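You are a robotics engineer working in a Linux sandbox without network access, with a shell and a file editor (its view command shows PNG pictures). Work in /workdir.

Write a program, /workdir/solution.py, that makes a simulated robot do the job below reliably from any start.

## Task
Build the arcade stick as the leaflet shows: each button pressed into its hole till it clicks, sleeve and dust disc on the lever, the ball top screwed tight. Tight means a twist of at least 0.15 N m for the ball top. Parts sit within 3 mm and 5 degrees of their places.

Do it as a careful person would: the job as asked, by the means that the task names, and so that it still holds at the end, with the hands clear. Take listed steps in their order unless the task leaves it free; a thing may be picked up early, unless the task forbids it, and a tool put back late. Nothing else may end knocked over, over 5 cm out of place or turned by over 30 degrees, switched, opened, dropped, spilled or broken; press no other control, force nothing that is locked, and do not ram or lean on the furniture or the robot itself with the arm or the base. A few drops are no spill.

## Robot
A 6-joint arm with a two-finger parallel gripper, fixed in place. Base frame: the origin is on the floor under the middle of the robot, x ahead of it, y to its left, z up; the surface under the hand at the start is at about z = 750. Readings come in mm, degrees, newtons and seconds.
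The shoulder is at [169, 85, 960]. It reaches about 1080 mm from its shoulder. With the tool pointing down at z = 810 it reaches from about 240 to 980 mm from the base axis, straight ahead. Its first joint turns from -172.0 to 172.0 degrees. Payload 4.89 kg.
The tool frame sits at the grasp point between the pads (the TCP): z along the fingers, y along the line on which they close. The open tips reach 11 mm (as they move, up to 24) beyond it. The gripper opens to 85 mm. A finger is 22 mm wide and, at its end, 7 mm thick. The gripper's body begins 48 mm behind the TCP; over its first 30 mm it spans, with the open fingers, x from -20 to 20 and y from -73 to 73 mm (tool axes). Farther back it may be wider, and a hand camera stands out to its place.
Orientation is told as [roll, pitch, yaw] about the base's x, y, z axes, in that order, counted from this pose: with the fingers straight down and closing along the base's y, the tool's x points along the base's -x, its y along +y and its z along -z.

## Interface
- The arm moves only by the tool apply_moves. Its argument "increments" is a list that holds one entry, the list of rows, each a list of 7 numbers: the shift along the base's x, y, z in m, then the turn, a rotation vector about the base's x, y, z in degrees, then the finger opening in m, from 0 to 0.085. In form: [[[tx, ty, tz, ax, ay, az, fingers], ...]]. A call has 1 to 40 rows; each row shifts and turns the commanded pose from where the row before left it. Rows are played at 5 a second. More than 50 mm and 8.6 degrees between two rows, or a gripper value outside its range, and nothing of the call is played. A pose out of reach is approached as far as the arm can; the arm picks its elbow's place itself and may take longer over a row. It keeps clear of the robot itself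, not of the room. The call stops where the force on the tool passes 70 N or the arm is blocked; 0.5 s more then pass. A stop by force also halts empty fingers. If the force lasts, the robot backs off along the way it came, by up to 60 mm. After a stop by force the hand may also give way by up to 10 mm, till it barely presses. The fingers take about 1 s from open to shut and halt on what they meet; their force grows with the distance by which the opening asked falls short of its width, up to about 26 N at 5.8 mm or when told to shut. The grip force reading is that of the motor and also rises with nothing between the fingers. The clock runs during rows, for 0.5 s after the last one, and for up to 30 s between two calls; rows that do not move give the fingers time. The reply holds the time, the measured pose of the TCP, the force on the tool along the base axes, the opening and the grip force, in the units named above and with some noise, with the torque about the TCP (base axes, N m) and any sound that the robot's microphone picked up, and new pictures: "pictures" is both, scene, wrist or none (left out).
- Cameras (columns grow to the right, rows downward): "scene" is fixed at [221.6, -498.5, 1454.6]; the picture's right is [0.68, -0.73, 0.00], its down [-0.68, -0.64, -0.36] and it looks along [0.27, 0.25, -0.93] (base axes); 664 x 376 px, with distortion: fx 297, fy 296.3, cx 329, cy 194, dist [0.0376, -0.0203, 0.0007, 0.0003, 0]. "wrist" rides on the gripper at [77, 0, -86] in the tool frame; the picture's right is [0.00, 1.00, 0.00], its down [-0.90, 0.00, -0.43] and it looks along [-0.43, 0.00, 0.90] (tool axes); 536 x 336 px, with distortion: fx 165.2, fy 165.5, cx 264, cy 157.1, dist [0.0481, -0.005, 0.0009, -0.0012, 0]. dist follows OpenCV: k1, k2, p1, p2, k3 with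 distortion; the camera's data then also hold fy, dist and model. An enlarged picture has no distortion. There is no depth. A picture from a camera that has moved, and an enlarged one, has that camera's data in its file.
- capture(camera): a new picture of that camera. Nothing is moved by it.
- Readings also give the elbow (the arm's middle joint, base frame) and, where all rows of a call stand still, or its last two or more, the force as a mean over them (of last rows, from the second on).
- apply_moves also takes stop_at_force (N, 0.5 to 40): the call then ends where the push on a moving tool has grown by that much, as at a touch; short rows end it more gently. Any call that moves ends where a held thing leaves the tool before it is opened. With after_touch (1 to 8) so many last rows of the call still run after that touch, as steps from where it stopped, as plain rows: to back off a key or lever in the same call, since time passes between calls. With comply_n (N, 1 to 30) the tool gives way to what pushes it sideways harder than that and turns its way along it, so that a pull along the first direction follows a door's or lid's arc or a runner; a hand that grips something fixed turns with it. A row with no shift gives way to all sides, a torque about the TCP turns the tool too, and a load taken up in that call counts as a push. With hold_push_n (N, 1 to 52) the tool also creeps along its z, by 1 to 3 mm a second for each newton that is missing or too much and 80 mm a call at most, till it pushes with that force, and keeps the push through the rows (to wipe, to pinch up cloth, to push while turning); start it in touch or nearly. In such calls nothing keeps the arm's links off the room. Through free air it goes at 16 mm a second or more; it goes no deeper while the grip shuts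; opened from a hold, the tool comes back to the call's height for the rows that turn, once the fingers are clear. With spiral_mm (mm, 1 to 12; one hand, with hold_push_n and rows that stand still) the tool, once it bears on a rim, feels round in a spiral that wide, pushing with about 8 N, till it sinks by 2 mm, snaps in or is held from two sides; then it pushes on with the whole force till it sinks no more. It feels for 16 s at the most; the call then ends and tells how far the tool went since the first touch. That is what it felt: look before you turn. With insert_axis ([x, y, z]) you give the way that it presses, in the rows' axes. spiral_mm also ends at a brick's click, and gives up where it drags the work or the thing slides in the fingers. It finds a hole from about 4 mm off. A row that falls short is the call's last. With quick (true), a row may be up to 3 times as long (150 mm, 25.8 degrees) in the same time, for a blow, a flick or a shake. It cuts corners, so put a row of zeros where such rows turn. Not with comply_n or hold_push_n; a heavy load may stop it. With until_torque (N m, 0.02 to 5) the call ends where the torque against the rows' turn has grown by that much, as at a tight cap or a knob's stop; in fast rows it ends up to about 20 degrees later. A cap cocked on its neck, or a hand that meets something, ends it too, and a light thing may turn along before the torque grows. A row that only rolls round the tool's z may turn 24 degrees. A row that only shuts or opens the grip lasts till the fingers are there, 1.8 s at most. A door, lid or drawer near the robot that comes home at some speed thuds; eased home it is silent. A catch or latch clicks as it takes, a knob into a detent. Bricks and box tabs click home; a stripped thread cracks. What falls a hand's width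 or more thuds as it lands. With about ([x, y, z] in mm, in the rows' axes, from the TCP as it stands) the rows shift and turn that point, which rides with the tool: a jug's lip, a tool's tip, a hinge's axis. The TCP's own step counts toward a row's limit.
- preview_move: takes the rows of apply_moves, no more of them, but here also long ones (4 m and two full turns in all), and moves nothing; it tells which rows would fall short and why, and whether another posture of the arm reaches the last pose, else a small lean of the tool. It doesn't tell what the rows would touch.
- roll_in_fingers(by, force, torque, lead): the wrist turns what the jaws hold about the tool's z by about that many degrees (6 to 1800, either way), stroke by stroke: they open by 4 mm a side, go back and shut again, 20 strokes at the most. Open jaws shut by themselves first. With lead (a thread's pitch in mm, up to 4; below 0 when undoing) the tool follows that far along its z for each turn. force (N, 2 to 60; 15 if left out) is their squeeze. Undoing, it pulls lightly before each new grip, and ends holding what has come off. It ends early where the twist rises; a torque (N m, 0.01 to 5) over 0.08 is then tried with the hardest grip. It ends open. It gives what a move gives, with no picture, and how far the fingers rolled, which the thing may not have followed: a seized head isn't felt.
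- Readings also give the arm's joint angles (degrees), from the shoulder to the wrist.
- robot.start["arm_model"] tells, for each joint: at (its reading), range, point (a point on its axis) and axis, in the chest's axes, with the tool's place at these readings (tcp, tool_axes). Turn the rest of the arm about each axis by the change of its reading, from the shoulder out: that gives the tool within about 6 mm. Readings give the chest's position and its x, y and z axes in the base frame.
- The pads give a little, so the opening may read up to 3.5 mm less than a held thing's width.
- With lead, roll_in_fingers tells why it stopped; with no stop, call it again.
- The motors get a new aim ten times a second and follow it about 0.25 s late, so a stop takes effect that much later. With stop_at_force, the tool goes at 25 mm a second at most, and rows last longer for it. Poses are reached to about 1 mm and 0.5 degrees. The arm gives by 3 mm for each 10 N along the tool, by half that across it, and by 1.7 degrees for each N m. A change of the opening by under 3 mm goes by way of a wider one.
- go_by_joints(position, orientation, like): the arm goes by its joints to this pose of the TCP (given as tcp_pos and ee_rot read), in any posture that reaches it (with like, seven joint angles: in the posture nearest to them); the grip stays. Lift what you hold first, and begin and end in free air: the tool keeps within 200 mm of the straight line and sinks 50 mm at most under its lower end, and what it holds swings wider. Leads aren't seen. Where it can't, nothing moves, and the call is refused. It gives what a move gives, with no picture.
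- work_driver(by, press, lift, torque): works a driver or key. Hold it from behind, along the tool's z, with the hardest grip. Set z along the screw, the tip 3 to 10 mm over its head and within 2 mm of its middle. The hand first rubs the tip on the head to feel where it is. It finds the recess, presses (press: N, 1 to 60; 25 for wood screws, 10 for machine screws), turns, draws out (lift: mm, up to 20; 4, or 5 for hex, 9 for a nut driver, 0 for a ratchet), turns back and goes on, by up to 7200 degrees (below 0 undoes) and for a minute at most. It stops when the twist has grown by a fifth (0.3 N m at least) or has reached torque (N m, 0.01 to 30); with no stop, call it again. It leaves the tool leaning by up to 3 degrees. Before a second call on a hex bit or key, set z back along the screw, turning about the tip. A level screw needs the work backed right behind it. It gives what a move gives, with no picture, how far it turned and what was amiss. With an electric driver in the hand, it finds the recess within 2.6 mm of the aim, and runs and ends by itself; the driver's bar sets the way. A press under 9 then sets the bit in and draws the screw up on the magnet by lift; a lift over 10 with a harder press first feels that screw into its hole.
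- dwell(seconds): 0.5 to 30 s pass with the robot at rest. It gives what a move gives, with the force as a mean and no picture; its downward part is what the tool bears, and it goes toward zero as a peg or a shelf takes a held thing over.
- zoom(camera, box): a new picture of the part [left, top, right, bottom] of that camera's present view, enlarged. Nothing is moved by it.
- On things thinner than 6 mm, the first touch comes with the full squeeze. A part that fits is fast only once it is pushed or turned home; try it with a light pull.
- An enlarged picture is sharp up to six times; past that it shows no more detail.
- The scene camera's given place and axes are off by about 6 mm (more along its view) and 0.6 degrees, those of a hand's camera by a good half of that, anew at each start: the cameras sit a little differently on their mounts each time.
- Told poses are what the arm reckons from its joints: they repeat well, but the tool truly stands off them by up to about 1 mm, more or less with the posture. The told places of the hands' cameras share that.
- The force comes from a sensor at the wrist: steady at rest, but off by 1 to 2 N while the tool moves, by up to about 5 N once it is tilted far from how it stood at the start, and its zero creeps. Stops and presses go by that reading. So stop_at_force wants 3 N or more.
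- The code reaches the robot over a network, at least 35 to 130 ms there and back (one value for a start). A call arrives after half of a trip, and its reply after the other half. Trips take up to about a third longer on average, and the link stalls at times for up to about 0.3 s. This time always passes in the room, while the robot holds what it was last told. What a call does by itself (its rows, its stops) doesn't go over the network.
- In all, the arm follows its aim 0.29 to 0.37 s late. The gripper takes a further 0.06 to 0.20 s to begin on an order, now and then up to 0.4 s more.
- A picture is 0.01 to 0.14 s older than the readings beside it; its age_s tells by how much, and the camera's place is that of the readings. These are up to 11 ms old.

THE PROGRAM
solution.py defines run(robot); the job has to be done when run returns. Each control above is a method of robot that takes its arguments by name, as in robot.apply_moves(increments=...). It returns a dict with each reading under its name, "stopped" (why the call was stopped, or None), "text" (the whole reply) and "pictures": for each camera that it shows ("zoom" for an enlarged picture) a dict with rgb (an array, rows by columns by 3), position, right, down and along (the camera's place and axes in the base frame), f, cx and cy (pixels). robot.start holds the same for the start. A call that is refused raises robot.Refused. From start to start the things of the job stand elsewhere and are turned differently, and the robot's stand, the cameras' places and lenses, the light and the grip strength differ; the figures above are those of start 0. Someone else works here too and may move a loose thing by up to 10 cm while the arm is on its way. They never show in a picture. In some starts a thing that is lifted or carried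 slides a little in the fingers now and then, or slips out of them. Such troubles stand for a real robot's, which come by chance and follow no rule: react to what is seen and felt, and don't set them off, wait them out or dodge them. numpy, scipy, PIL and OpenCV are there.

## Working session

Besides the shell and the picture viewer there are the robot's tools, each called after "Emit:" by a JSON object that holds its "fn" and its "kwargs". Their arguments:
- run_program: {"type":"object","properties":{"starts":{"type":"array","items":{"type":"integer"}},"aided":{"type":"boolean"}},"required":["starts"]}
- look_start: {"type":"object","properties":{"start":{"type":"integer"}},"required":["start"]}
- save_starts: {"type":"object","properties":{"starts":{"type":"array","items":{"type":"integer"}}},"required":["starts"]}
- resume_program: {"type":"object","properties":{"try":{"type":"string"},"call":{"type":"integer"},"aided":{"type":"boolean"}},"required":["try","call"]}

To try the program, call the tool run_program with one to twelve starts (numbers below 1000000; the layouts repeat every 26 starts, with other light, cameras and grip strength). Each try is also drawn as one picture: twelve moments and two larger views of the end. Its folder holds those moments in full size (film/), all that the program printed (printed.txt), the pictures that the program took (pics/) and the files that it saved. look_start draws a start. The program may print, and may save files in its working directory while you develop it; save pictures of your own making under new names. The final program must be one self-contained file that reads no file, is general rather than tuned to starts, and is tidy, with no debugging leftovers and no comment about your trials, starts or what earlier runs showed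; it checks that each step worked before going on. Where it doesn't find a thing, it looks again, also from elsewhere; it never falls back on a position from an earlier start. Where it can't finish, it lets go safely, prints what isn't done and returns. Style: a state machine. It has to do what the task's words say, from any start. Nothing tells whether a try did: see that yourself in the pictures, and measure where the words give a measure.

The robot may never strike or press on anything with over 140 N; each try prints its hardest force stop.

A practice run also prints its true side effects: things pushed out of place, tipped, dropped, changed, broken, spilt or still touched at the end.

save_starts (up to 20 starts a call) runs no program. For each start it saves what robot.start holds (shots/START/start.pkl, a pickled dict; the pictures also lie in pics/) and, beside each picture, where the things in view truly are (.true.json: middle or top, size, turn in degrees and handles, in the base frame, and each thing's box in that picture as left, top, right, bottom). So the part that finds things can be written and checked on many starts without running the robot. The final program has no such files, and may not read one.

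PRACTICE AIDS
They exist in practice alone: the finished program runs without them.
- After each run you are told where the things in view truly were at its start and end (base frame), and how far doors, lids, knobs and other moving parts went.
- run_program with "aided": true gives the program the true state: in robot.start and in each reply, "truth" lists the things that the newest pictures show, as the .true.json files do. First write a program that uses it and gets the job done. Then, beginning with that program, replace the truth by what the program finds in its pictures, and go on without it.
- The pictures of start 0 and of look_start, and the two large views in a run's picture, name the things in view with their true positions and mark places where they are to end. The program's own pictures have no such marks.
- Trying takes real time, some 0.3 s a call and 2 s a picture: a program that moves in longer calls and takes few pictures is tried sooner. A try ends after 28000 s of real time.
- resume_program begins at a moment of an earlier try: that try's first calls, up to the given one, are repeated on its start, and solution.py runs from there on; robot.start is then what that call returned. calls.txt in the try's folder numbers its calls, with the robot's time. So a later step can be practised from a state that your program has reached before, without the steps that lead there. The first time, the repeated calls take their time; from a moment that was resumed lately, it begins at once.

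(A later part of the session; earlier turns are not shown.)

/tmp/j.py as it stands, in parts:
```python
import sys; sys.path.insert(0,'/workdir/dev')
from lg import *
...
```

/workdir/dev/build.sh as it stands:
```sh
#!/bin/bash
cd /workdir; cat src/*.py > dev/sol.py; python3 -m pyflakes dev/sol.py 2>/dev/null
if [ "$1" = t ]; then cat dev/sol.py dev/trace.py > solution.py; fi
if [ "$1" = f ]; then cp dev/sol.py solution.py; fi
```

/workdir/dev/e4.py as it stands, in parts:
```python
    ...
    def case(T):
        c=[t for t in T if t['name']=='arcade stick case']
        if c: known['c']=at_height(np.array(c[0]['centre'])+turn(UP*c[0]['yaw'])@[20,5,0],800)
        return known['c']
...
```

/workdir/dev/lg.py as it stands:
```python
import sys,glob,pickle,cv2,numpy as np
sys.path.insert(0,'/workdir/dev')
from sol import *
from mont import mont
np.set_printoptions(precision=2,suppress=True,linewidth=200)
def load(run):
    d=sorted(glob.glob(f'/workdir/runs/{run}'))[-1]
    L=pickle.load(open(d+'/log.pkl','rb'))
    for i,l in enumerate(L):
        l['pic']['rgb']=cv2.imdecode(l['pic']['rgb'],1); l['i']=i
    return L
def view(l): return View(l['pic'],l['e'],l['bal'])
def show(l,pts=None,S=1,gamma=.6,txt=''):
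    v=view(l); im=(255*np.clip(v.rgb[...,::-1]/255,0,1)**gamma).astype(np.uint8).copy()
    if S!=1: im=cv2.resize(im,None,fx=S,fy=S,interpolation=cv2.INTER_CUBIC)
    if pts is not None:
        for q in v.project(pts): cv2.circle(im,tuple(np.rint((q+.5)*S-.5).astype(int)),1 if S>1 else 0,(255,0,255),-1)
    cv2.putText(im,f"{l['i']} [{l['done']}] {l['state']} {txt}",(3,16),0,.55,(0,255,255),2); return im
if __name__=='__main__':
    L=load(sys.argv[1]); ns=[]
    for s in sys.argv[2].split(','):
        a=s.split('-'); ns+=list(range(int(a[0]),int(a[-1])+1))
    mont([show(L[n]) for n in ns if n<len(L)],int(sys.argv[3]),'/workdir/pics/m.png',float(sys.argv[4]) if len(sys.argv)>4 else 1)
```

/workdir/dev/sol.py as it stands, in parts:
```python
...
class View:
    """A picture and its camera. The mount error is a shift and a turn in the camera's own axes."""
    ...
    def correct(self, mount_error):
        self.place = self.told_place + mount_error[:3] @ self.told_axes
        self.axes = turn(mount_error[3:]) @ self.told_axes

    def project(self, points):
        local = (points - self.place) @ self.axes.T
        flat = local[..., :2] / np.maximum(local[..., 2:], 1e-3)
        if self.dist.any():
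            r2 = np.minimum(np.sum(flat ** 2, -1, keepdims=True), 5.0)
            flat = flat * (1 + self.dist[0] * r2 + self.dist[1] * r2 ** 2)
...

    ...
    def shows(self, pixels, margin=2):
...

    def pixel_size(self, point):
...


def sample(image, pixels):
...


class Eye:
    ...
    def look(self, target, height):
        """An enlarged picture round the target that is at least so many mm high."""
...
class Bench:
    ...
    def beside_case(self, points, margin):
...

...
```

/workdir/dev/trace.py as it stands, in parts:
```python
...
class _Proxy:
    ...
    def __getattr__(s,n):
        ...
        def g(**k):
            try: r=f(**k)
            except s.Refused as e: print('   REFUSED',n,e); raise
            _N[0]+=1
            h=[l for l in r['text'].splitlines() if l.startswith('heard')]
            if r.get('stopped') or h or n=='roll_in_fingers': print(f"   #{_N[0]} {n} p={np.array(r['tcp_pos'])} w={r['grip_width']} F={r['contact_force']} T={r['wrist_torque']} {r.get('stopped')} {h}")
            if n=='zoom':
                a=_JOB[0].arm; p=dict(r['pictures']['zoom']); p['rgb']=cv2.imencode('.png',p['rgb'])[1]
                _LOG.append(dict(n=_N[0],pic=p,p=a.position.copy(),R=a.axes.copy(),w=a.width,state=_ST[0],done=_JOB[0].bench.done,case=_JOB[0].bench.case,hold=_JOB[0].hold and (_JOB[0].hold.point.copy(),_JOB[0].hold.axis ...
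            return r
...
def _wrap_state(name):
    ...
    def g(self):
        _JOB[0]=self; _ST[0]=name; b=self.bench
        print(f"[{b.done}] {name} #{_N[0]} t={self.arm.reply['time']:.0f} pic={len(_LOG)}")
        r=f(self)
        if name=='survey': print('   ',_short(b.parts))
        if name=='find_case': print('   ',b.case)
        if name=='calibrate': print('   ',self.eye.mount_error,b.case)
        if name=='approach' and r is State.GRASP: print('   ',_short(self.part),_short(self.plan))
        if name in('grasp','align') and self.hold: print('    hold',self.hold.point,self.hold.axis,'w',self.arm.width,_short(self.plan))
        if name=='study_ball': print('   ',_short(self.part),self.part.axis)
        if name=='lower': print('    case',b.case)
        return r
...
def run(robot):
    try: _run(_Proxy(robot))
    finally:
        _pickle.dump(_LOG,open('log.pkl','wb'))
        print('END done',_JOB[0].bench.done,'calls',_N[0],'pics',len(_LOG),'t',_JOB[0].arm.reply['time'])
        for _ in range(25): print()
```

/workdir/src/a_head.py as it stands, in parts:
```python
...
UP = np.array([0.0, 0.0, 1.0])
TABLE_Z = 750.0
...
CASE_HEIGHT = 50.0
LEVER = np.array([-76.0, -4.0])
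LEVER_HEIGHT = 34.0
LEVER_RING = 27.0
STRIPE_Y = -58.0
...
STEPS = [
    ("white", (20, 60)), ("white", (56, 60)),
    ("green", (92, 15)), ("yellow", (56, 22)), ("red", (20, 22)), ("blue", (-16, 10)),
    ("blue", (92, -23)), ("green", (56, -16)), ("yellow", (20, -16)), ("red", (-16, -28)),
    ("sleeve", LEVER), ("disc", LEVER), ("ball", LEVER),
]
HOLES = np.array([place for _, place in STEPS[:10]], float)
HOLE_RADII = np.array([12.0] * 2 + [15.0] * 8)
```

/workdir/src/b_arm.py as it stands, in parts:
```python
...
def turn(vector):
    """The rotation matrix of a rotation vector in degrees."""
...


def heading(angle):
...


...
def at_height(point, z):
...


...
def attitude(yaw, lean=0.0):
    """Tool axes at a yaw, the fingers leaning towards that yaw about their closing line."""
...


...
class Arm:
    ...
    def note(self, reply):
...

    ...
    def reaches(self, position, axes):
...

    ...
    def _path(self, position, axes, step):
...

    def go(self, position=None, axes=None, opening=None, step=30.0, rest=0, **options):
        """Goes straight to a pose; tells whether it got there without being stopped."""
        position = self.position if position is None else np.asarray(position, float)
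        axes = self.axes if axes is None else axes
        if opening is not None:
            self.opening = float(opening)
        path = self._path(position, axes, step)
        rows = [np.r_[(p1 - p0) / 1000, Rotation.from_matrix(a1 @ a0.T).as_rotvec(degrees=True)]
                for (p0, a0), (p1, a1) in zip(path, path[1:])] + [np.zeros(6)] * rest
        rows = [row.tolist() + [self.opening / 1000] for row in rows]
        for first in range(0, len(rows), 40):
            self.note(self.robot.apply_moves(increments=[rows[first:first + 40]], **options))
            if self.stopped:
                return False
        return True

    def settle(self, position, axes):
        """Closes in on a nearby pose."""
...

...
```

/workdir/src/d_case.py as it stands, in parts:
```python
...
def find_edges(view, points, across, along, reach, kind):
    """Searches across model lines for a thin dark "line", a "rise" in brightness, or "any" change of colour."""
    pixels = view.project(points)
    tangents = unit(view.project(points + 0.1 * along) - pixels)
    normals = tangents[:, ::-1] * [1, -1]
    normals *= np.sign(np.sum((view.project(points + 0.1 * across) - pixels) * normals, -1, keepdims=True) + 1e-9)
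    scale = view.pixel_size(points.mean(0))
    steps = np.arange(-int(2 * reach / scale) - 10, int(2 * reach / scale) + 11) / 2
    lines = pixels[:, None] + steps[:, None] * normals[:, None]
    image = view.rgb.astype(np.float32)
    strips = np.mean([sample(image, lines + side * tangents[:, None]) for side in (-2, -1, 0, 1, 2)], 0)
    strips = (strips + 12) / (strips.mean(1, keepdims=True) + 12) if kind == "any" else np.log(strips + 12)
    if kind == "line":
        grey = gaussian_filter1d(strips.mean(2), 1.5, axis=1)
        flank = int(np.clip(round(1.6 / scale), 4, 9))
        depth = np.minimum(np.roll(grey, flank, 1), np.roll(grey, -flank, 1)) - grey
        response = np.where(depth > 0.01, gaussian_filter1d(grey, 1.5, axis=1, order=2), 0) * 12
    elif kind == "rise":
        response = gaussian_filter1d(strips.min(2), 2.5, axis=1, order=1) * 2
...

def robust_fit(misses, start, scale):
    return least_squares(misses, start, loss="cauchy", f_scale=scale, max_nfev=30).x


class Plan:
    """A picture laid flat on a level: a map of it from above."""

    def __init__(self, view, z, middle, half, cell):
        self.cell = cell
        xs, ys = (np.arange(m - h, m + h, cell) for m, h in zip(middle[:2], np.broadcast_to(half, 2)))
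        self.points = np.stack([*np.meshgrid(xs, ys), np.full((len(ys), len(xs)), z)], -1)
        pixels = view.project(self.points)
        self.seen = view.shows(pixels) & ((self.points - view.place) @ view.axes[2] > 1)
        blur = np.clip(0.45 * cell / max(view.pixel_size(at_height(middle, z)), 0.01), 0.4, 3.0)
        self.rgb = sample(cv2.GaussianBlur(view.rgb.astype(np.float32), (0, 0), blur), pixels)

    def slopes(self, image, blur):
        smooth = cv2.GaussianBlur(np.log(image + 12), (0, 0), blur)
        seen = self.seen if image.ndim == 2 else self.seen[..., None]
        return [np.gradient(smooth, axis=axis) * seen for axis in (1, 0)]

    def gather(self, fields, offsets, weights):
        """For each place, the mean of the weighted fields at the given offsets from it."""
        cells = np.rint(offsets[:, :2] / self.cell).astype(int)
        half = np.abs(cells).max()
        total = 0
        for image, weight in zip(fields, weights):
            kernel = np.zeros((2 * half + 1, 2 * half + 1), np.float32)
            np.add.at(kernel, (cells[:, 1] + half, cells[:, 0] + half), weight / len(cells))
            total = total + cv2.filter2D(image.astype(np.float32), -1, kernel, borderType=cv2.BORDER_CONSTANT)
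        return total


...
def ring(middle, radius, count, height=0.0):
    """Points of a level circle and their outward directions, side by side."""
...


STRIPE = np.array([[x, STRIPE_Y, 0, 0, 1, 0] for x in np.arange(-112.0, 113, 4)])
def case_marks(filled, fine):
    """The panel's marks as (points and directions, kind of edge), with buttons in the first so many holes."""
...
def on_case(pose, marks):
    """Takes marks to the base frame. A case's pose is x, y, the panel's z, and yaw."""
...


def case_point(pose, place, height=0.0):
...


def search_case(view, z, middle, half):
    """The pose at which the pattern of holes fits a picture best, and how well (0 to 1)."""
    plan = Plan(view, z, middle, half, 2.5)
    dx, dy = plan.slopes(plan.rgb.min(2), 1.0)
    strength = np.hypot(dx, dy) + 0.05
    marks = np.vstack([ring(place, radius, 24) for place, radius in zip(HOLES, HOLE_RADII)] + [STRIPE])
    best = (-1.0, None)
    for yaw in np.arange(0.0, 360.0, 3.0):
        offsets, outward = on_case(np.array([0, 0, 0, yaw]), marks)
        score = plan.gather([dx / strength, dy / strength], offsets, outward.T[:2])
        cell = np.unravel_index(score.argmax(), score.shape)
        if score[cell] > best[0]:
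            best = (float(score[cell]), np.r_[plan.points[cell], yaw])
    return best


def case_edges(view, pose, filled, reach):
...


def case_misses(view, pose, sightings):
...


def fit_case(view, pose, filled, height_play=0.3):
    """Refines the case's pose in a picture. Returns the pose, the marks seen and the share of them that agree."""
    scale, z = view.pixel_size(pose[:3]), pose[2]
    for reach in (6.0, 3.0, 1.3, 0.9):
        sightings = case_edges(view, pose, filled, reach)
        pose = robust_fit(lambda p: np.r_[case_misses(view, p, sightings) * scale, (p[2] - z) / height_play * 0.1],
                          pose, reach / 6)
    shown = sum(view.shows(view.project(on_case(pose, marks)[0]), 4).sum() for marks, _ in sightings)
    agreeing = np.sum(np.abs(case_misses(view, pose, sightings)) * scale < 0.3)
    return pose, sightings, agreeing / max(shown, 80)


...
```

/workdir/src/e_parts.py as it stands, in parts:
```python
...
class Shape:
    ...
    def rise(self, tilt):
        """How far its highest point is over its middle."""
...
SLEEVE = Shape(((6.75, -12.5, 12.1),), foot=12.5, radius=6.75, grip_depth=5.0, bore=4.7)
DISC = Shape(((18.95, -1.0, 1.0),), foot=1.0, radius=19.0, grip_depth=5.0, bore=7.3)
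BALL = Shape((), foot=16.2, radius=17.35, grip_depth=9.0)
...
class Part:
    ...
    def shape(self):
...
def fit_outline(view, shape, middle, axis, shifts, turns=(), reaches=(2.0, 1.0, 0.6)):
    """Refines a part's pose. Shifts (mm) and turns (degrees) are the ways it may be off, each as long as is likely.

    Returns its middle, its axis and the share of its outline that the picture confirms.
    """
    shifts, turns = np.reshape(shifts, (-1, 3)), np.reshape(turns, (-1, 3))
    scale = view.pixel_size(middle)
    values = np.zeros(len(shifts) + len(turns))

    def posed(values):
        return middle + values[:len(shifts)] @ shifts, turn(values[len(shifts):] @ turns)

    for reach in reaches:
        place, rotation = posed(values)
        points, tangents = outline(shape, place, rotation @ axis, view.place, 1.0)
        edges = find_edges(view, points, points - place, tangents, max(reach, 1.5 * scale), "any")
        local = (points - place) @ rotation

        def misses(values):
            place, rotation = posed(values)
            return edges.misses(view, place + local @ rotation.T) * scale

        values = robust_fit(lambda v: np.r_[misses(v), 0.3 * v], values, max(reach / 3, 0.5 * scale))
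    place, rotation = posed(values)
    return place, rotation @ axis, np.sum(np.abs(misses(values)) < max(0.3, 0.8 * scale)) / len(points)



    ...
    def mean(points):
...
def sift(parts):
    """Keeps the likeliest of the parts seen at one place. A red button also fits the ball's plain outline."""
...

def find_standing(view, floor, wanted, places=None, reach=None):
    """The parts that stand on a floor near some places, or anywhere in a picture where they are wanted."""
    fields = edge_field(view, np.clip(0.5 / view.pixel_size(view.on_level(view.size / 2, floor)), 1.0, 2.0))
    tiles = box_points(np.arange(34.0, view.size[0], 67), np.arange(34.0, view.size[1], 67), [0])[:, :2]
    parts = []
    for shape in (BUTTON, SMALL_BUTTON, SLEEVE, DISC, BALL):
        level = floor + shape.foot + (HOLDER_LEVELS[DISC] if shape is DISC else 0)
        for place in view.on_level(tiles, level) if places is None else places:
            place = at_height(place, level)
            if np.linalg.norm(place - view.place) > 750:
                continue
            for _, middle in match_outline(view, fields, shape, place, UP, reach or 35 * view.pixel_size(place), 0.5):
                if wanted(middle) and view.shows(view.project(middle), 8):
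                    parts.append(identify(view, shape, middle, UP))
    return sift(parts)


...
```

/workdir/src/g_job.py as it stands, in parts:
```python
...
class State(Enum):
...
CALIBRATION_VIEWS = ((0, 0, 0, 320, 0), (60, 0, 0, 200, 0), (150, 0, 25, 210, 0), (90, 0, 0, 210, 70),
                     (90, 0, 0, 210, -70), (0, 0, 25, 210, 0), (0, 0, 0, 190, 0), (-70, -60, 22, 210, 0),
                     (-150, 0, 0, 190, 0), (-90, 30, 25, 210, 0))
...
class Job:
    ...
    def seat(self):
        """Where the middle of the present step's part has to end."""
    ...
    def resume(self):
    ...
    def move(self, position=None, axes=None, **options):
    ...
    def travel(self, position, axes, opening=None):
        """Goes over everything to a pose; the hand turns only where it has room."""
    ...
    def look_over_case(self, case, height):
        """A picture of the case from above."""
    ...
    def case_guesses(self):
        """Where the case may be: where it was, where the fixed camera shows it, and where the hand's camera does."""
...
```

```bash
cd /workdir && cat src/g_job.py
```

```text
# ---------------------------------------------------------------- the job

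class State(Enum):
    FIND_CASE = auto()
    SURVEY = auto()
    CALIBRATE = auto()
    APPROACH = auto()
    GRASP = auto()
    SET_DOWN = auto()
    STUDY_BALL = auto()
    ALIGN = auto()
    LOWER = auto()
    PRESS = auto()
    SCREW = auto()
    CHECK = auto()
    RECOVER = auto()
    INSPECT = auto()
    GIVE_UP = auto()
    END = auto()


class Interrupted(Exception):
    """A move through free air ended early."""


# Views of the case for calibration: yaw, direction and size of the tilt, distance, and shift to the side.
CALIBRATION_VIEWS = ((0, 0, 0, 320, 0), (60, 0, 0, 200, 0), (150, 0, 25, 210, 0), (90, 0, 0, 210, 70),
                     (90, 0, 0, 210, -70), (0, 0, 25, 210, 0), (0, 0, 0, 190, 0), (-70, -60, 22, 210, 0),
                     (-150, 0, 0, 190, 0), (-90, 30, 25, 210, 0))
HOVER = 45.0
PATIENCE = 12


class Job:
    """The state machine. Each state is the method of its name, which returns the next state."""

    def __init__(self, robot):
        self.robot = robot
        self.arm = Arm(robot)
        self.eye = Eye(robot, self.arm)
        self.bench = Bench(self.arm)
        self.visits = Counter()
        self.calibrated = False
        self.part = None
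        self.hold = None
        self.plan = None
        self.lookalikes = []

    def run(self):
        state = State.FIND_CASE
        while state is not State.END:
            self.visits[state] += 1
            if self.visits[state] > PATIENCE and state is not State.GIVE_UP:
                state = State.GIVE_UP
            try:
                state = getattr(self, state.name.lower())()
            except (Interrupted, self.robot.Refused):
                state = State.END if state is State.GIVE_UP else State.RECOVER
        for kind, place in STEPS[self.bench.done:]:
            print(f"Not done: {kind} {'button ' * (kind in (*HUES, 'white'))}at {tuple(map(int, place))} on the case.")

    # ---- helpers

    @property
    def kind(self):
        return STEPS[self.bench.done][0]

    @property
    def shape(self):
        return SHAPES[self.kind]

    @property
    def seat(self):
        """Where the middle of the present step's part has to end."""
        height = {SLEEVE: SLEEVE.foot, DISC: DISC.foot, BALL: BALL_SEAT}.get(self.shape, SEAT)
        return case_point(self.bench.case, STEPS[self.bench.done][1], height)

    def resume(self):
        if self.hold:
            return State.ALIGN
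        if not self.bench.area:
            return State.SURVEY
        if not self.calibrated:
            return State.CALIBRATE
        return State.APPROACH if self.bench.done < len(STEPS) else State.INSPECT

    def move(self, position=None, axes=None, **options):
        if not self.arm.go(position, axes, **options):
            raise Interrupted

    def rise(self, height):
        if self.arm.position[2] < height - 2:
            self.move(at_height(self.arm.position, height), step=15)

    def travel(self, position, axes, opening=None):
        """Goes over everything to a pose; the hand turns only where it has room."""
        arm, bench = self.arm, self.bench
        near = np.linalg.norm((position - arm.position)[:2]) < 12
        turning = Rotation.from_matrix(axes @ arm.axes.T).magnitude() > np.radians(10)
        if turning or not near:
            self.rise(bench.carry_height)
            above = at_height(position, max(position[2], bench.carry_height))
            if turning:
                for place, held in ((bench.turning_place(arm.position, arm.axes), arm.axes),
                                    (bench.turning_place(above, axes), axes)):
                    if held is axes or np.linalg.norm(place - arm.position) > 5:
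                        self.move(place, held, opening=opening)
            if above[2] > position[2] + 5:
                self.move(above, axes, opening=opening)
        self.move(position, axes, opening=opening, step=20, rest=2)

    def look_over_case(self, case, height):
        """A picture of the case from above."""
        axes = attitude(self.arm.outward(case))
        self.rise(case[2] + 90)
        self.move(self.eye.stand(case[:3], axes, 320), axes, rest=2)
        return self.eye.look(case[:3], height)

    def track_case(self, view):
        """Refines the case's pose in a picture; tells whether it is still about where it was."""
        pose, _, share = fit_case(view, self.bench.case, self.bench.filled)
        if share > 0.4:
            self.bench.case = pose
        return share > 0.4

    def case_guesses(self):
        """Where the case may be: where it was, where the fixed camera shows it, and where the hand's camera does."""
        panel = TABLE_Z + CASE_HEIGHT
        if self.bench.case is not None:
            yield 1.0, self.bench.case
        yield search_case(View(self.robot.capture(camera="scene")["pictures"]["scene"]), panel, (450, 0), (550, 950))
        for angle in (-60, -20, 20, 60):
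            place = at_height(self.arm.shoulder + 350 * heading(angle), panel + 230)
            self.rise(panel + 90)
            self.move(place, attitude(angle), rest=2)
            yield search_case(self.eye.look(at_height(place, panel), 900), panel, place, 450)

    # ---- finding things

    def find_case(self):
        for score, guess in self.case_guesses():
            if score < 0.45:
                continue
            view = self.look_over_case(guess, 380)
            score, pose = search_case(view, guess[2], guess, 260)
            if score > 0.45:
                self.bench.case = fit_case(view, pose, self.bench.filled)[0]
                if self.track_case(self.look_over_case(self.bench.case, 230)):
                    return self.resume()
        return State.GIVE_UP

    def survey(self):
        """Looks round from above the case until all parts that are still needed have been seen."""
        arm, bench = self.arm, self.bench
        needed = Counter(kind for kind, _ in STEPS[bench.done:])

        def wanted(place):
            return bench.beside_case(place, 5) and all(np.linalg.norm((place - other)[:2]) > 15 for other in self.lookalikes)

        outward = arm.outward(bench.case)
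        stand = at_height(bench.case, bench.table + 280) + 60 * heading(outward + 137 * self.visits[State.SURVEY]) * (self.visits[State.SURVEY] > 1)
        found = []
        for yaw in outward + np.array([0, -50, 50, 100, -100, -150, 150]):
            self.travel(stand, attitude(yaw, 18), opening=85)
            for distance in (100, 330):
                view = self.eye.look(at_height(stand + distance * heading(yaw), bench.table), 290)
                found = sift(found + find_standing(view, bench.table, wanted))
            if not needed - Counter(part.kind for part in found):
                break
        bench.parts = found
        bench.area += [part.middle for part in found]
        if bench.holder is None:
            bench.holder = next((part.middle for part in found if part.kind == "disc"), None)
        return self.resume() if any(part.kind == self.kind for part in found) else State.FIND_CASE

    def calibrate(self):
        """Finds how the hand's camera sits on its mount, from views of the case."""
        bench, shots = self.bench, []
        outward = self.arm.outward(bench.case)
        middle = case_point(bench.case, (20, 5))
        for yaw, direction, tilt, distance, side in CALIBRATION_VIEWS:
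            axes = turn(np.cross(-UP, heading(outward + direction)) * tilt) @ attitude(outward + yaw)
            position = self.eye.stand(middle, axes, distance) + side * axes[:, 1]
            if not self.arm.reaches(position, axes):
                continue
            self.move(position, axes, rest=2)
            view = self.eye.look(middle, 190)
            _, sightings, share = fit_case(view, bench.case, 0, height_play=6.0)
            if share < 0.5:
                view = self.eye.look(middle, 300)
                score, pose = search_case(view, bench.panel, middle, 200)
                if score < 0.45 or np.linalg.norm(pose[:2] - bench.case[:2]) > 20:
                    return State.FIND_CASE
                _, sightings, share = fit_case(view, pose, 0, height_play=6.0)
            shots.append((view, sightings))
        mount_error, case, misfit = calibrate(shots, bench.case)
        if misfit > 0.5:
            return State.FIND_CASE
        for part in bench.parts:
            part.middle[2] += case[2] - bench.panel
        self.eye.mount_error, bench.case, self.calibrated = mount_error, case, True
        return State.APPROACH

    # ---- taking a part

    def approach(self):
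        """Brings the hand over the part of the present step and measures where exactly it is."""
        bench = self.bench
        plans = [(*bench.plan_grasp(part), part) for part in bench.parts if part.kind == self.kind]
        cost, axes, point, part = min(plans, key=lambda plan: plan[0], default=(np.inf, None, None, None))
        if np.isinf(cost):
            bench.bumps = []
            return State.SURVEY
        self.travel(part.middle - axes @ point + HOVER * UP, axes, open_width(part.shape))
        view = self.eye.look(part.middle, 90)
        seen = [new for new in find_standing(view, bench.table, lambda _: True, [part.middle], 25) if new.kind == part.kind]
        bench.parts.remove(part)
        if not seen:
            return State.APPROACH
        new = self.measure(view, seen[0], part)
        bench.parts.append(new)
        if np.linalg.norm(new.middle - part.middle) > 12 or angle_between(new.axis, part.axis) > UPRIGHT:
            return State.APPROACH
        self.part, self.plan = new, (axes, point)
        return State.GRASP

    def measure(self, view, part, earlier):
        """Settles what a part stands on, by its size in a close picture, and how the ball lies."""
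        shape, floor = part.shape, self.bench.table + part.shape.foot
        sized, _, _ = fit_outline(view, shape, part.middle, part.axis, 8 * np.eye(3))
        level = min((floor, floor + HOLDER_LEVELS.get(shape, 0)), key=lambda z: abs(z - sized[2]))
        middle, axis, share = fit_outline(view, shape, view.on_level(view.project(sized), level), part.axis,
                                          np.diag([5, 5, 0.3]), reaches=(1.0, 0.6))
        if shape is BALL:
            axis = find_thread(view, middle)
            axis = earlier.axis if axis is None else axis
        return Part(part.kind, middle, axis, share)

    def grasp(self):
        arm, bench, part = self.arm, self.bench, self.part
        axes, point = self.plan
        position = part.middle - axes @ point
        self.move(at_height(position, position[2] + 28), axes, step=10)
        if arm.feel(position, force=4.0, step=4.0):
            self.note_bump()
            self.rise(position[2] + HOVER)
            return State.APPROACH
        arm.settle(position, axes)
        middle = (part.middle - arm.position) @ arm.axes
        if abs(arm.grip(0) - 2 * part.shape.radius) > 3:
            arm.grip(open_width(part.shape))
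            self.rise(position[2] + HOVER)
            return State.APPROACH
        bench.parts.remove(part)
        self.hold = Hold(middle * [1, 0, 1], part.axis @ arm.axes)
        self.rise(bench.carry_height)
        return State.ALIGN if part.tilt < UPRIGHT else State.SET_DOWN

    def note_bump(self):
        """Remembers that a finger met something unseen on its way down."""
        arm = self.arm
        side = np.sign(np.cross(arm.axes[:, 1], UP) @ arm.reply["wrist_torque"])
        tip = arm.position + arm.axes @ [0, side * (arm.width / 2 + 6), tip_length(arm.width)]
        self.bench.bumps.append((tip, 3.0, tip[2] + 2))

    def set_down(self):
        """Stands the held part on a free place of the table, as nearly upright as the hand can lean."""
        arm, bench, hold, shape = self.arm, self.bench, self.hold, self.shape
        lean = np.clip(upright_lean(hold.axis), min(bench.LEANS), max(bench.LEANS))
        places = bench.free_places()[:12:3] + shape.foot * UP
        plans = [(*bench.plan_setting(hold.point, place, open_width(shape), attitude(0, lean)), place) for place in places]
        _, axes, _, place = min(plans, key=lambda plan: plan[0])
        position = place - axes @ hold.point
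        self.travel(position + 14 * UP, axes)
        arm.feel(position - 5 * UP, force=3.0, step=1.5)
        part = Part(self.kind, at_height(arm.position + arm.axes @ hold.point, place[2]), arm.axes @ hold.axis)
        self.release()
        if part.tilt < 25:
            part.axis = UP
        bench.parts.append(part)
        self.part = part
        self.rise(position[2] + HOVER)
        return State.STUDY_BALL if shape is BALL else State.APPROACH

    def study_ball(self):
        """Looks at the ball from low down on all sides for its thread; if that shows nowhere, it stands on it."""
        arm, bench, ball = self.arm, self.bench, self.part
        expected = bearing(ball.axis) - arm.outward(ball.middle)
        for yaw in sorted(np.arange(-150.0, 151.0, 60.0), key=lambda yaw: abs(wrap(yaw - expected))):
            axes = attitude(arm.outward(ball.middle) + yaw, 25)
            positions = ball.middle - axes @ [0, 0, 45] + np.arange(0.0, 60.0, 10.0)[:, None] * UP
            costs = bench.strain(positions, np.tile(axes, (len(positions), 1, 1)), 85, ball) + np.arange(len(positions))
            if costs.min() > 20:
                continue
            self.travel(positions[costs.argmin()], axes, opening=85)
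            view = self.eye.look(ball.middle, 90)
            seen = [new for new in find_standing(view, bench.table, lambda _: True, [ball.middle], 30) if new.kind == "ball"]
            if not seen:
                return State.SURVEY
            ball.middle = seen[0].middle
            axis = find_thread(view, ball.middle)
            if axis is not None:
                ball.axis = axis
                return State.APPROACH
        ball.axis = UP
        return State.APPROACH

    # ---- fitting a part

    def release(self):
        self.arm.grip(open_width(self.shape) - 3)
        self.hold = None

    def align(self):
        """Brings the held part over its place and measures both the case and the part."""
        arm, bench, hold, shape = self.arm, self.bench, self.hold, self.shape
        upright = turn(swing(arm.axes @ hold.axis, UP)) @ arm.axes
        cost, axes, lift = bench.plan_setting(hold.point, self.seat, open_width(shape) - 3, upright)
        if np.isinf(cost):
            return State.SET_DOWN
        self.travel(at_height(self.seat - axes @ hold.point, bench.carry_height), axes)
        planned = self.seat
        if not self.track_case(self.eye.look(planned + 15 * unit(axes[:, 0] * [1, 1, 0]), 130)):
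            return State.FIND_CASE
        if abs(arm.width - 2 * shape.radius) > 3:
            return State.RECOVER
        middle, axis = arm.position + arm.axes @ hold.point, arm.axes @ hold.axis
        view = self.eye.look(middle, 60)
        x, y, z = arm.axes.T
        middle, axis, share = fit_outline(view, shape, middle, axis, [1.5 * x, 0.3 * y, 1.5 * z], [2 * y])
        if share > 0.45:
            hold.point = (middle - arm.position) @ arm.axes
        self.plan = (axes, lift)
        return State.LOWER if np.linalg.norm(self.seat - planned) < 10 else State.ALIGN

    def lower(self):
        """Lowers the part into its hole or onto the lever, and lets go of it there."""
        arm, bench, shape = self.arm, self.bench, self.shape
        axes, lift = self.plan
        seated = self.seat - axes @ self.hold.point
        mouth = bench.panel + shape.foot + (0 if bench.done < len(HOLES) else LEVER_HEIGHT) - self.seat[2]
        self.move(seated + (mouth + 4) * UP, axes, step=12, rest=1)
        arm.settle(seated + (mouth + 4) * UP, axes)
        arm.feel(seated + max(lift, 1.5) * UP, force=4.0, step=2.0)
        if arm.position[2] - seated[2] > max(mouth - 3, lift + 1):
            self.rise(bench.carry_height)
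            return State.SET_DOWN if shape is BALL and self.visits[State.LOWER] % 2 == 0 else State.ALIGN
        if shape is BALL:
            return State.SCREW
        self.release()
        self.rise(seated[2] + mouth + 20)
        return State.PRESS if bench.done < len(HOLES) else State.CHECK

    def press(self):
        """Presses the button home with the shut fingers."""
        arm, bench = self.arm, self.bench
        tip = UP * tip_length(0)
        top = at_height(self.seat, bench.panel + BUTTON_TOP)
        axes = attitude(tilt_and_yaw(arm.axes)[1])
        if angle_between(axes[:, 2], arm.axes[:, 2]) > 3:
            axes = bench.plan_setting(tip, top + 2 * UP, 0, axes)[1]
        self.travel(top + tip + 28 * UP, axes, opening=0)
        clicked = False
        for force in (5.0, 12.0, 20.0):
            touched = arm.feel(top + tip - (2 + 0.4 * force) * UP, force=force, step=2.0)
            clicked |= arm.heard("snap", "click")
            if clicked or not touched:
                break
            self.move(arm.position + 5 * UP)
        self.rise(bench.carry_height)
        return self.advance() if clicked else State.CHECK

    def screw(self):
        arm = self.arm
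        for _ in range(6):
            arm.note(self.robot.roll_in_fingers(by=720, force=20, torque=TIGHT, lead=1.0))
            arm.opening, self.hold = arm.width, None
            if arm.stopped:
                break
        tight = bool(arm.stopped) and "torque asked" in arm.stopped
        self.release()
        self.rise(self.bench.carry_height + 20)
        return State.CHECK if tight else State.GIVE_UP

    def check(self):
        """Looks whether the part sits in its place."""
        self.rise(self.bench.carry_height)
        self.move(opening=85, rest=2)
        view = self.eye.look(self.seat, 70)
        middle, _, share = fit_outline(view, self.shape, self.seat, UP, np.diag([0.5, 0.5, 4.0]), reaches=(3.0, 1.5, 0.7))
        if share > 0.4 and np.linalg.norm(middle - self.seat) < 2:
            return self.advance()
        return State.SURVEY

    def advance(self):
        self.bench.done += 1
        self.bench.bumps = []
        self.visits.clear()
        return self.resume()

    # ---- ends

    def recover(self):
        """Gets the hand clear after a move that ended early, and sees whether it still holds its part."""
        arm = self.arm
        arm.go(arm.position + 20 * UP, step=8, rest=3)
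        if self.hold and abs(arm.width - 2 * self.shape.radius) > 3:
            self.hold = None
            return State.SURVEY
        return State.FIND_CASE

    def inspect(self):
        self.look_over_case(self.bench.case, 230)
        return State.END

    def give_up(self):
        if self.hold:
            self.set_down()
        self.rise(TABLE_Z + 200)
        return State.END


def run(robot):
    Job(robot).run()
```

```bash
cd /workdir && cat > /tmp/p.py <<'EOF'
def sub(f, a, b, end=None):
    """replace text a (or a..end, exclusive) by b"""
    p='/workdir/'+('src/'+f if '/' not in f else f); s=open(p).read()
    assert s.count(a)==1,(f,a,s.count(a))
    i=s.index(a); j=i+len(a) if end is None else (len(s) if end=='EOF' else s.index(end,i+len(a)))
    open(p,'w').write(s[:i]+b+s[j:])
EOF
cp /tmp/p.py dev/p.py; git init -q 2>/dev/null; printf 'runs\nshots\npics\n*.pkl\nstart*\n__pycache__\n' > .gitignore; git add -A >/dev/null 2>&1; git -c user.name=a -c user.email=a@b commit -qm base 2>&1 | tail -1
cat > /tmp/q.py <<'EOF'
import sys; sys.path.insert(0,'/workdir/dev')
from p import sub
sub('d_case.py','def robust_fit(','''def robust_fit(misses, values, tolerance, trust):
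    """Finds values that make the misses (mm) small; misses far beyond the tolerance hardly count.

    The values are expected within about 1 of zero. Trust is the weight of all misses together against that.
    """
    steps = np.eye(len(values))
    for _ in range(6):
        miss = misses(values)
        slopes = np.stack([misses(values + 0.001 * step) - miss for step in steps]) / 0.001
        weighted = slopes * trust / max(len(miss), 1) / (1 + (miss / tolerance) ** 2)
        values = values - np.linalg.solve(weighted @ slopes.T + steps, weighted @ miss + values)
    return values


''','class Plan:')
sub('d_case.py','def search_case(view, z, middle, half):','def search_case(view, z, middle, half, filled):')
sub('d_case.py',"    marks = np.vstack([ring(place, radius, 24) for place, radius in zip(HOLES, HOLE_RADII)] + [STRIPE])\n","    marks = case_marks(filled, fine=False)[1][0]\n")
sub('d_case.py','def fit_case(','''def fit_case(view, guess, filled, height_play=0.7):
    """Refines the case's pose in a picture. Returns the pose, the marks seen and the share of them that agree."""
    scale, play = view.pixel_size(guess[:3]), np.array([10.0, 10.0, height_play, 5.0])
    values = np.zeros(4)
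    for reach in (6.0, 3.0, 1.3, 0.9):
        sightings = case_edges(view, guess + play * values, filled, reach)
        values = robust_fit(lambda v: case_misses(view, guess + play * v, sightings) * scale, values, reach / 6, 1000)
    pose = guess + play * values
    shown = sum(view.shows(view.project(on_case(pose, marks)[0]), 4).sum() for marks, _ in sightings)
    agreeing = np.sum(np.abs(case_misses(view, pose, sightings)) * scale < max(0.3, 0.5 * scale))
    return pose, sightings, agreeing / max(shown, 80)


def calibrate(shots, pose):
    """The hand camera's mount error and the case's pose that explain all (view, marks seen), and the worst misfit."""
    def misses(values):
        for view, sightings in shots:
            view.correct(values[:6])
            yield case_misses(view, values[6:], sightings) * view.pixel_size(values[6:9])

    def doubts(values):
        return np.r_[values[:6] / [4, 4, 4, 0.5, 0.5, 0.5], (values[8] - TABLE_Z - CASE_HEIGHT) / 2]

    values = least_squares(lambda v: np.concatenate([*misses(v), doubts(v)]), np.r_[np.zeros(6), pose],
                           loss="soft_l1", f_scale=0.5).x
    return values[:6], values[6:], max(np.median(np.abs(miss)) for miss in misses(values))
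''','EOF')
sub('d_case.py','''    image = view.rgb.astype(np.float32)
    strips = np.mean([sample(image, lines''','''    strips = np.mean([sample(view.rgb, lines''')
sub('e_parts.py',"values = robust_fit(lambda v: np.r_[misses(v), 0.3 * v], values, max(reach / 3, 0.5 * scale))","values = robust_fit(misses, values, max(reach / 3, 0.5 * scale), 150)")
sub('b_arm.py','    def go(self,','''    def _play(self, rows, **options):
        """Plays rows of a shift and a turn; tells whether they ran to their end."""
        rows = [np.r_[row[:3] / 1000, row[3:], self.opening / 1000].tolist() for row in np.array(rows, float)]
        for first in range(0, len(rows), 40):
            self.note(self.robot.apply_moves(increments=[rows[first:first + 40]], **options))
            if self.stopped:
                return False
        return True

    def go(self, position=None, axes=None, opening=None, step=30.0, rest=0, **options):
        """Goes straight to a pose; tells whether it got there without being stopped."""
        position = self.position if position is None else np.asarray(position, float)
        axes = self.axes if axes is None else axes
        if opening is not None:
            self.opening = float(opening)
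        path = self._path(position, axes, step)
        rows = [np.r_[p1 - p0, Rotation.from_matrix(a1 @ a0.T).as_rotvec(degrees=True)]
                for (p0, a0), (p1, a1) in zip(path, path[1:])]
        return self._play(rows + [np.zeros(6)] * rest, **options)

    def place_of(self, point):
        """Where a point that is given in tool axes is."""
        return self.position + self.axes @ point

    def centre(self, point, target, tolerance=0.3):
        """Brings a point of the tool right over a target. The hand bobs meanwhile, or its joints would stick."""
        for _ in range(8):
            miss = at_height(target - self.place_of(point), 0)
            if np.linalg.norm(miss) < tolerance:
                break
            self._play([np.r_[miss / 2 + 2 * UP, 0, 0, 0], np.r_[miss / 2 - 2 * UP, 0, 0, 0], np.zeros(6)])

    def feel(self, height, force, step):
        """Goes slowly straight down to a height; tells whether it touched something on the way."""
        return not self.go(at_height(self.position, height), step=step, stop_at_force=force)

    def spiral(self, width, force):
        """Feels round for the way down that a held part has just missed."""
        self._play(np.zeros((3, 6)), hold_push_n=force, spiral_mm=width, insert_axis=[0, 0, -1])

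    def grip(self, opening):
        self.go(opening=opening)
        return self.width
''','EOF')
sub('a_head.py','LEVER_HEIGHT = 34.0\n','SHAFT_HEIGHT = 25.0\nLEVER_HEIGHT = 34.0\n')

G='g_job.py'
sub(G,'''        if not self.bench.area:
            return State.SURVEY
        if not self.calibrated:
            return State.CALIBRATE
''','''        if not self.calibrated:
            return State.CALIBRATE
''')
sub(G,'    def case_guesses(self):','''    def case_guesses(self):
        """Where the case may be: where it was, where the fixed camera shows it, and where the hand's camera does."""
        panel, filled = TABLE_Z + CASE_HEIGHT, self.bench.filled
        if self.bench.case is not None:
            yield 1.0, self.bench.case
        scene = View(self.robot.capture(camera="scene")["pictures"]["scene"])
        yield search_case(scene, panel, (450, 0), (550, 950), filled)
        for angle in (-60, -20, 20, 60):
            place = at_height(self.arm.shoulder + 350 * heading(angle), panel + 230)
            self.rise(panel + 90)
            self.move(place, attitude(angle), rest=2)
            yield search_case(self.eye.look(at_height(place, panel), 900), panel, place, 450, filled)

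    # ---- finding things

    def find_case(self):
        bench = self.bench
        for score, guess in self.case_guesses():
            if score < 0.4:
                continue
            score, pose = search_case(self.look_over_case(guess, 380), guess[2], guess, 260, bench.filled)
            if score < 0.4:
                continue
            pose, _, share = fit_case(self.look_over_case(pose, 230), pose, bench.filled, 0.7 if self.calibrated else 6.0)
            if share > 0.4:
                bench.case = pose
                return self.resume()
        return State.GIVE_UP

    def calibrate(self):
        """Finds how the hand's camera sits on its mount, from views of the case."""
        bench, shots, misfit = self.bench, [], np.inf
        first, outward = bench.case, self.arm.outward(bench.case)
        middle = case_point(bench.case, (20, 5))
        for yaw, direction, tilt, distance, side in CALIBRATION_VIEWS:
            axes = turn(np.cross(-UP, heading(outward + direction)) * tilt) @ attitude(outward + yaw)
            position = self.eye.stand(middle, axes, distance) + side * axes[:, 1]
            if not self.arm.reaches(position, axes):
                continue
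            self.move(position, axes, rest=2)
            view = self.eye.look(middle, 190)
            pose, sightings, share = fit_case(view, bench.case, 0, height_play=6.0)
            if share < 0.6:
                pose = search_case(view, bench.panel, middle, 200, 0)[1]
                pose, sightings, share = fit_case(view, pose, 0, height_play=6.0)
            if share < 0.45 or np.linalg.norm(pose[:2] - first[:2]) > 15:
                return State.FIND_CASE
            shots.append((view, sightings))
            self.eye.mount_error, bench.case, misfit = calibrate(shots, bench.case)
        if misfit > 0.5:
            self.eye.mount_error = np.zeros(6)
            return State.FIND_CASE
        self.calibrated = True
        return State.SURVEY

    def survey(self):
        """Looks round from above the case until all parts that are still needed have been seen from two places."""
        arm, bench = self.arm, self.bench
        needed = Counter(kind for kind, _ in STEPS[bench.done:])

        def wanted(place):
            return bench.beside_case(place, 5) and all(np.linalg.norm((place - other)[:2]) > 15 for other in self.lookalikes)

        outward, rounds = arm.outward(bench.case), self.visits[State.SURVEY] - 1
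        hub = at_height(bench.case, bench.table + 280) + 50 * min(rounds, 1) * heading(outward + 137 * rounds)
        looks = []
        for yaw in outward + np.array([0, -50, 50, 100, -100, -150, 150]):
            for side in (-45, 45):
                stand = hub + side * heading(yaw + 90)
                self.travel(stand, attitude(yaw, 18), opening=85)
                views = [self.eye.look(at_height(hub + far * heading(yaw), bench.table), 290) for far in (100, 330)]
                looks.append(sift([part for view in views for part in find_standing(view, bench.table, wanted)]))
            bench.parts = seen_twice(looks)
            if not needed - Counter(part.kind for part in bench.parts):
                break
        bench.area += [part.middle for part in bench.parts]
        if bench.holder is None:
            bench.holder = next((part.middle for part in bench.parts if part.kind == "disc"), None)
        return self.resume() if any(part.kind == self.kind for part in bench.parts) else State.FIND_CASE

''','    # ---- taking a part')
sub('e_parts.py','def find_standing(','''def seen_twice(looks):
    """The parts that looks from different places agree on."""
    def agree(part, other):
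        return part.kind == other.kind and np.linalg.norm(part.middle - other.middle) < 8

    return sift([part for look in looks for part in look
                 if any(agree(part, other) for another in looks if another is not look for other in another)])


def find_standing(''')
sub(G,'''        if arm.feel(position, force=4.0, step=4.0):''','''        arm.centre(point, part.middle, 0.5)
        if arm.feel(position[2], force=4.0, step=4.0):''')
sub(G,"        arm.settle(position, axes)\n","")
sub(G,"arm.feel(position - 5 * UP, force=3.0, step=1.5)","arm.feel(position[2] - 5, force=3.0, step=1.5)")
sub(G,"at_height(arm.position + arm.axes @ hold.point, place[2])","at_height(arm.place_of(hold.point), place[2])")
sub(G,"middle, axis = arm.position + arm.axes @ hold.point, arm.axes @ hold.axis","middle, axis = arm.place_of(hold.point), arm.axes @ hold.axis")
sub(G,"[1.5 * x, 0.3 * y, 1.5 * z], [2 * y])","[1.5 * x, y, 0.7 * z], [0.5 * y])")
sub(G,'''        seated = self.seat - axes @ self.hold.point
''','''        seated = self.seat - axes @ self.hold.point
        entry = {SLEEVE: SHAFT_HEIGHT, DISC: SHAFT_HEIGHT, BALL: LEVER_HEIGHT}.get(shape, 0)
        mouth = bench.panel + entry + shape.foot - self.seat[2]
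        self.move(seated + (mouth + (13 if shape.bore else 4)) * UP, axes, step=12, rest=1)
        arm.centre(self.hold.point, self.seat)
        bottom = seated[2] + max(lift, 1.5)
        if arm.feel(bottom, force=4.0, step=2.0) and arm.position[2] > seated[2] + mouth - 2:
            arm.spiral(3.0, 8.0)
            arm.feel(bottom, force=4.0, step=2.0)
''','        if arm.position[2] - seated[2] > max(')
sub(G,"touched = arm.feel(top + tip - (2 + 0.4 * force) * UP, force=force, step=2.0)","touched = arm.feel(top[2] + tip[2] - 2 - 0.4 * force, force=force, step=2.0)")
sub(G,'''    SURVEY = auto()
    CALIBRATE = auto()
''','''    CALIBRATE = auto()
    SURVEY = auto()
''')
T='dev/trace.py'
sub(T,"if r.get('stopped') or h or n=='roll_in_fingers': print(","if 'spiral_mm' in k: print('   SPIRAL',[l for l in r['text'].splitlines() if 'spiral' in l or 'touch' in l])\n            if r.get('stopped') or h or n=='roll_in_fingers' or 'spiral_mm' in k: print(")
sub(T,"{r.get('stopped')} {h}","{str(r.get('stopped'))[:(150 if n!='apply_moves' else 70)]} {h}")
sub(T,"for _ in range(25): print()","print(' '*4000)")
sub(T,"if name=='lower': print('    case',b.case)","if name=='lower': print('    case',b.case,'p',self.arm.position)")
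EOF
python3 /tmp/q.py && dev/build.sh t && python3 -c "import sys; sys.path.insert(0,'dev'); import sol" && cat /tmp/j.py
```

```text
bash: line 73: git: command not found
import sys; sys.path.insert(0,'/workdir/dev')
from lg import *
ims=[]
for r in('010_start0','010_start5','010_start14'):
    L=load(r); seen=set()
    for a,l in zip(L,L[1:]):
        if l['state']=='align' and a['state']=='align' and a['n']==l['n']-1 and l['done'] not in seen:
            seen.add(l['done']); sh=SHAPES[STEPS[l['done']][0]]; v=view(l); x,y,z=l['R'].T
            m0,a0=l['p']+l['R']@l['hold'][0],l['R']@l['hold'][1]
            m,ax,s=fit_outline(v,sh,m0,a0,[1.5*x,y,.7*z],[.5*y])
            m2,ax2,s2=fit_outline(v,sh,m0,a0,[3*x,y,4*z],[8*y])
            p,_,s3=fit_case(view(a),a['case'],min(a['done'],10))
            print(r,l['done'],(m-m0)@l['R'],round(s,2),'|',(m2-m0)@l['R'],(swing(a0,ax2)@y).round(1),round(s2,2),'|',p-a['case'],round(s3,2))
            if l['done'] in(0,1):
                P=outline(sh,m,ax,v.place,1.5)[0]; ims.append(show(l,P,2.5,.8)[60:660,400:940])
    for l in L:
        if l['state']=='find_case' and l['done']>9 and len(seen)<14:
            seen.add(l['i']+100); v=view(l); sc,p=search_case(v,800,l['case'],260,10); q,_,s=fit_case(v,p,10); print(sc,q-l['case'],s)
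mont(ims,3,'/workdir/pics/m.png')
```

```bash
cd /workdir && rm -f .gitignore; mkdir -p bak && cp -r src bak/src_a && python3 /tmp/j.py
```

```text
010_start0 0 [-0.29 -0.79  0.15] 0.83 | [-0.63 -0.81  0.65] 0.2 0.86 | [-0.1   0.06  0.02  0.01] 0.99
010_start0 1 [ 1.   -0.35  0.45] 0.59 | [-1.13 -0.36  2.51] 4.0 0.67 | [ 0.17  0.03 -0.13  0.01] 0.98
010_start0 2 [-0.1  -0.54 -0.01] 0.82 | [-0.14 -0.55  0.07] -0.6 0.81 | [ 0.1  -0.06 -0.15 -0.04] 0.91
010_start0 3 [ 0.79 -0.26 -0.16] 0.84 | [ 1.1  -0.25 -0.62] -0.0 0.82 | [-0.28 -0.1   0.48 -0.02] 0.77
010_start0 4 [ 0.02 -0.54  0.08] 0.83 | [-0.05 -0.54  0.18] 0.0 0.83 | [ 0.24  0.17 -0.31  0.04] 0.8
010_start0 5 [-0.31 -0.78  0.03] 0.81 | [-0.41 -0.78  0.17] -0.2 0.8 | [-0.22  0.13  0.13  0.04] 0.83
010_start0 6 [-0.21 -0.65  0.03] 0.81 | [-0.27 -0.66  0.12] 0.0 0.81 | [-0.2  -0.3   0.05 -0.04] 0.75
010_start0 7 [ 0.39 -0.23 -0.09] 0.82 | [ 0.54 -0.23 -0.32] 0.1 0.82 | [ 0.1  -0.08  0.07 -0.02] 0.63
010_start0 8 [-0.09 -0.42  0.22] 0.78 | [-0.43 -0.44  0.76] -0.1 0.81 | [ 0.3   0.42 -0.14  0.02] 0.68
010_start0 9 [-0.46 -0.76 -0.09] 0.76 | [-0.47 -0.75 -0.07] -1.0 0.82 | [-0.19 -0.22 -0.23 -0.02] 0.74
010_start0 10 [-0.08 -0.45  0.03] 0.67 | [-0.23 -0.35  0.35] 0.5 0.76 | [ 0.15  0.23 -0.09  0.07] 0.71
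010_start0 11 [ 0.17 -0.93 -0.31] 0.89 | [ 0.3  -0.93 -0.5 ] -0.4 0.88 | [-0.18 -0.38  0.2  -0.03] 0.69
0.7746021747589111 [-0.52  0.16  0.33  0.01] 0.33966745843230406
0.777208685874939 [0.71 0.14 1.89 0.01] 0.5581947743467933
010_start5 0 [0.31 0.58 0.3 ] 0.77 | [-1.77  0.48  1.93] 4.4 0.69 | [ 0.12 -0.04 -0.17 -0.02] 0.96
010_start5 1 [-0.25  0.37  0.1 ] 0.77 | [-0.52  0.37  0.47] 0.0 0.78 | [-0.01 -0.05  0.14 -0.01] 0.83
010_start5 2 [-0.47  0.69 -0.09] 0.82 | [-0.41  0.69 -0.2 ] 0.2 0.83 | [-0.19  0.18  0.13 -0.01] 0.55
010_start5 3 [ 0.35  0.58 -0.08] 0.8 | [ 0.53  0.59 -0.37] -0.0 0.82 | [ 0.21 -0.31  0.04 -0.02] 0.79
010_start5 4 [0.58 0.84 0.12] 0.79 | [0.51 0.84 0.23] -0.1 0.8 | [ 0.27  0.25 -0.21 -0.01] 0.85
010_start5 5 [ 0.04  0.55 -0.08] 0.81 | [ 0.14  0.56 -0.24] -0.1 0.8 | [-0.27  0.15  0.21  0.08] 0.8
010_start5 6 [-0.7   0.71 -0.12] 0.81 | [-0.66  0.7  -0.2 ] -0.3 0.81 | [-0.45  0.13 -0.38 -0.04] 0.73
010_start5 7 [ 0.8  -0.08  0.11] 0.77 | [ 0.76  0.09 -0.38] 3.2 0.64 | [ 0.2  -0.59 -0.05 -0.11] 0.8
010_start5 8 [0.65 0.78 0.21] 0.82 | [0.48 0.77 0.47] -0.0 0.81 | [0.08 0.55 0.35 0.08] 0.66
010_start5 9 [-0.62  0.3  -0.07] 0.76 | [-0.53  0.29 -0.21] 0.2 0.78 | [-0.03  0.08 -0.07  0.11] 0.84
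010_start5 10 [-0.21  0.46 -0.17] 0.74 | [ 0.15  0.46 -0.65] 0.2 0.76 | [ 0.12 -0.25 -0.17 -0.02] 0.95
010_start5 11 [-0.34  0.66 -0.17] 0.9 | [-0.29  0.66 -0.25] -0.1 0.89 | [-0.11 -0.08  0.1  -0.01] 0.91
010_start5 12 [-1.47  0.74 -0.07] 0.95 | [-1.6   0.73  0.05] -0.6 0.95 | [ 0.07  0.17  0.01 -0.02] 0.9
010_start14 0 [0.31 0.7  0.15] 0.83 | [-1.15  0.64  0.86] 4.5 0.69 | [-0.   -0.24  0.26  0.03] 0.99
010_start14 1 [ 0.42 -0.21  0.17] 0.52 | [-0.19  0.21  1.16] 3.5 0.54 | [ 0.23  0.44 -0.06 -0.01] 0.99
010_start14 2 [1.64 0.91 0.14] 0.83 | [1.04 0.75 0.61] 0.5 0.64 | [-0.23 -0.27 -0.11 -0.01] 0.94
010_start14 3 [-0.09  0.8   0.03] 0.85 | [-0.15  0.8   0.12] -0.2 0.84 | [ 0.06 -0.13  0.03 -0.02] 0.79
010_start14 4 [0.36 0.5  0.15] 0.77 | [0.23 0.5  0.37] -0.2 0.77 | [ 0.07  0.14 -0.01  0.04] 0.81
010_start14 5 [0.6  0.44 0.09] 0.81 | [0.58 0.44 0.14] -0.2 0.81 | [-0.13  0.16 -0.05 -0.  ] 0.82
010_start14 6 [ 0.32  0.91 -0.02] 0.81 | [ 0.35  0.91 -0.09] -0.3 0.81 | [-0.21 -0.17  0.22 -0.02] 0.78
010_start14 7 [1.09 0.63 0.1 ] 0.82 | [ 1.04  0.64 -0.05] 0.5 0.7 | [ 0.11  0.32 -0.23  0.07] 0.78
010_start14 8 [0.24 1.29 0.1 ] 0.82 | [0.15 1.29 0.26] -0.1 0.83 | [ 0.25 -0.07 -0.03 -0.07] 0.74
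010_start14 9 [ 0.72  0.63 -0.04] 0.83 | [ 0.88  0.63 -0.28] -0.0 0.8 | [-0.16 -0.26 -0.    0.02] 0.72
010_start14 10 [-0.16  0.99  0.03] 0.72 | [ 0.94  0.75 -1.39] -0.1 0.56 | [-0.03  0.1   0.07 -0.02] 0.76
0.7778511047363281 [-0.15  0.24  0.15 -0.  ] 0.43942992874109266
0.7803882360458374 [ 0.26 -0.18  0.94  0.04] 0.6294536817102138
0.7740374207496643 [-0.46 -0.13 -0.82 -0.02] 0.4323040380047506
```

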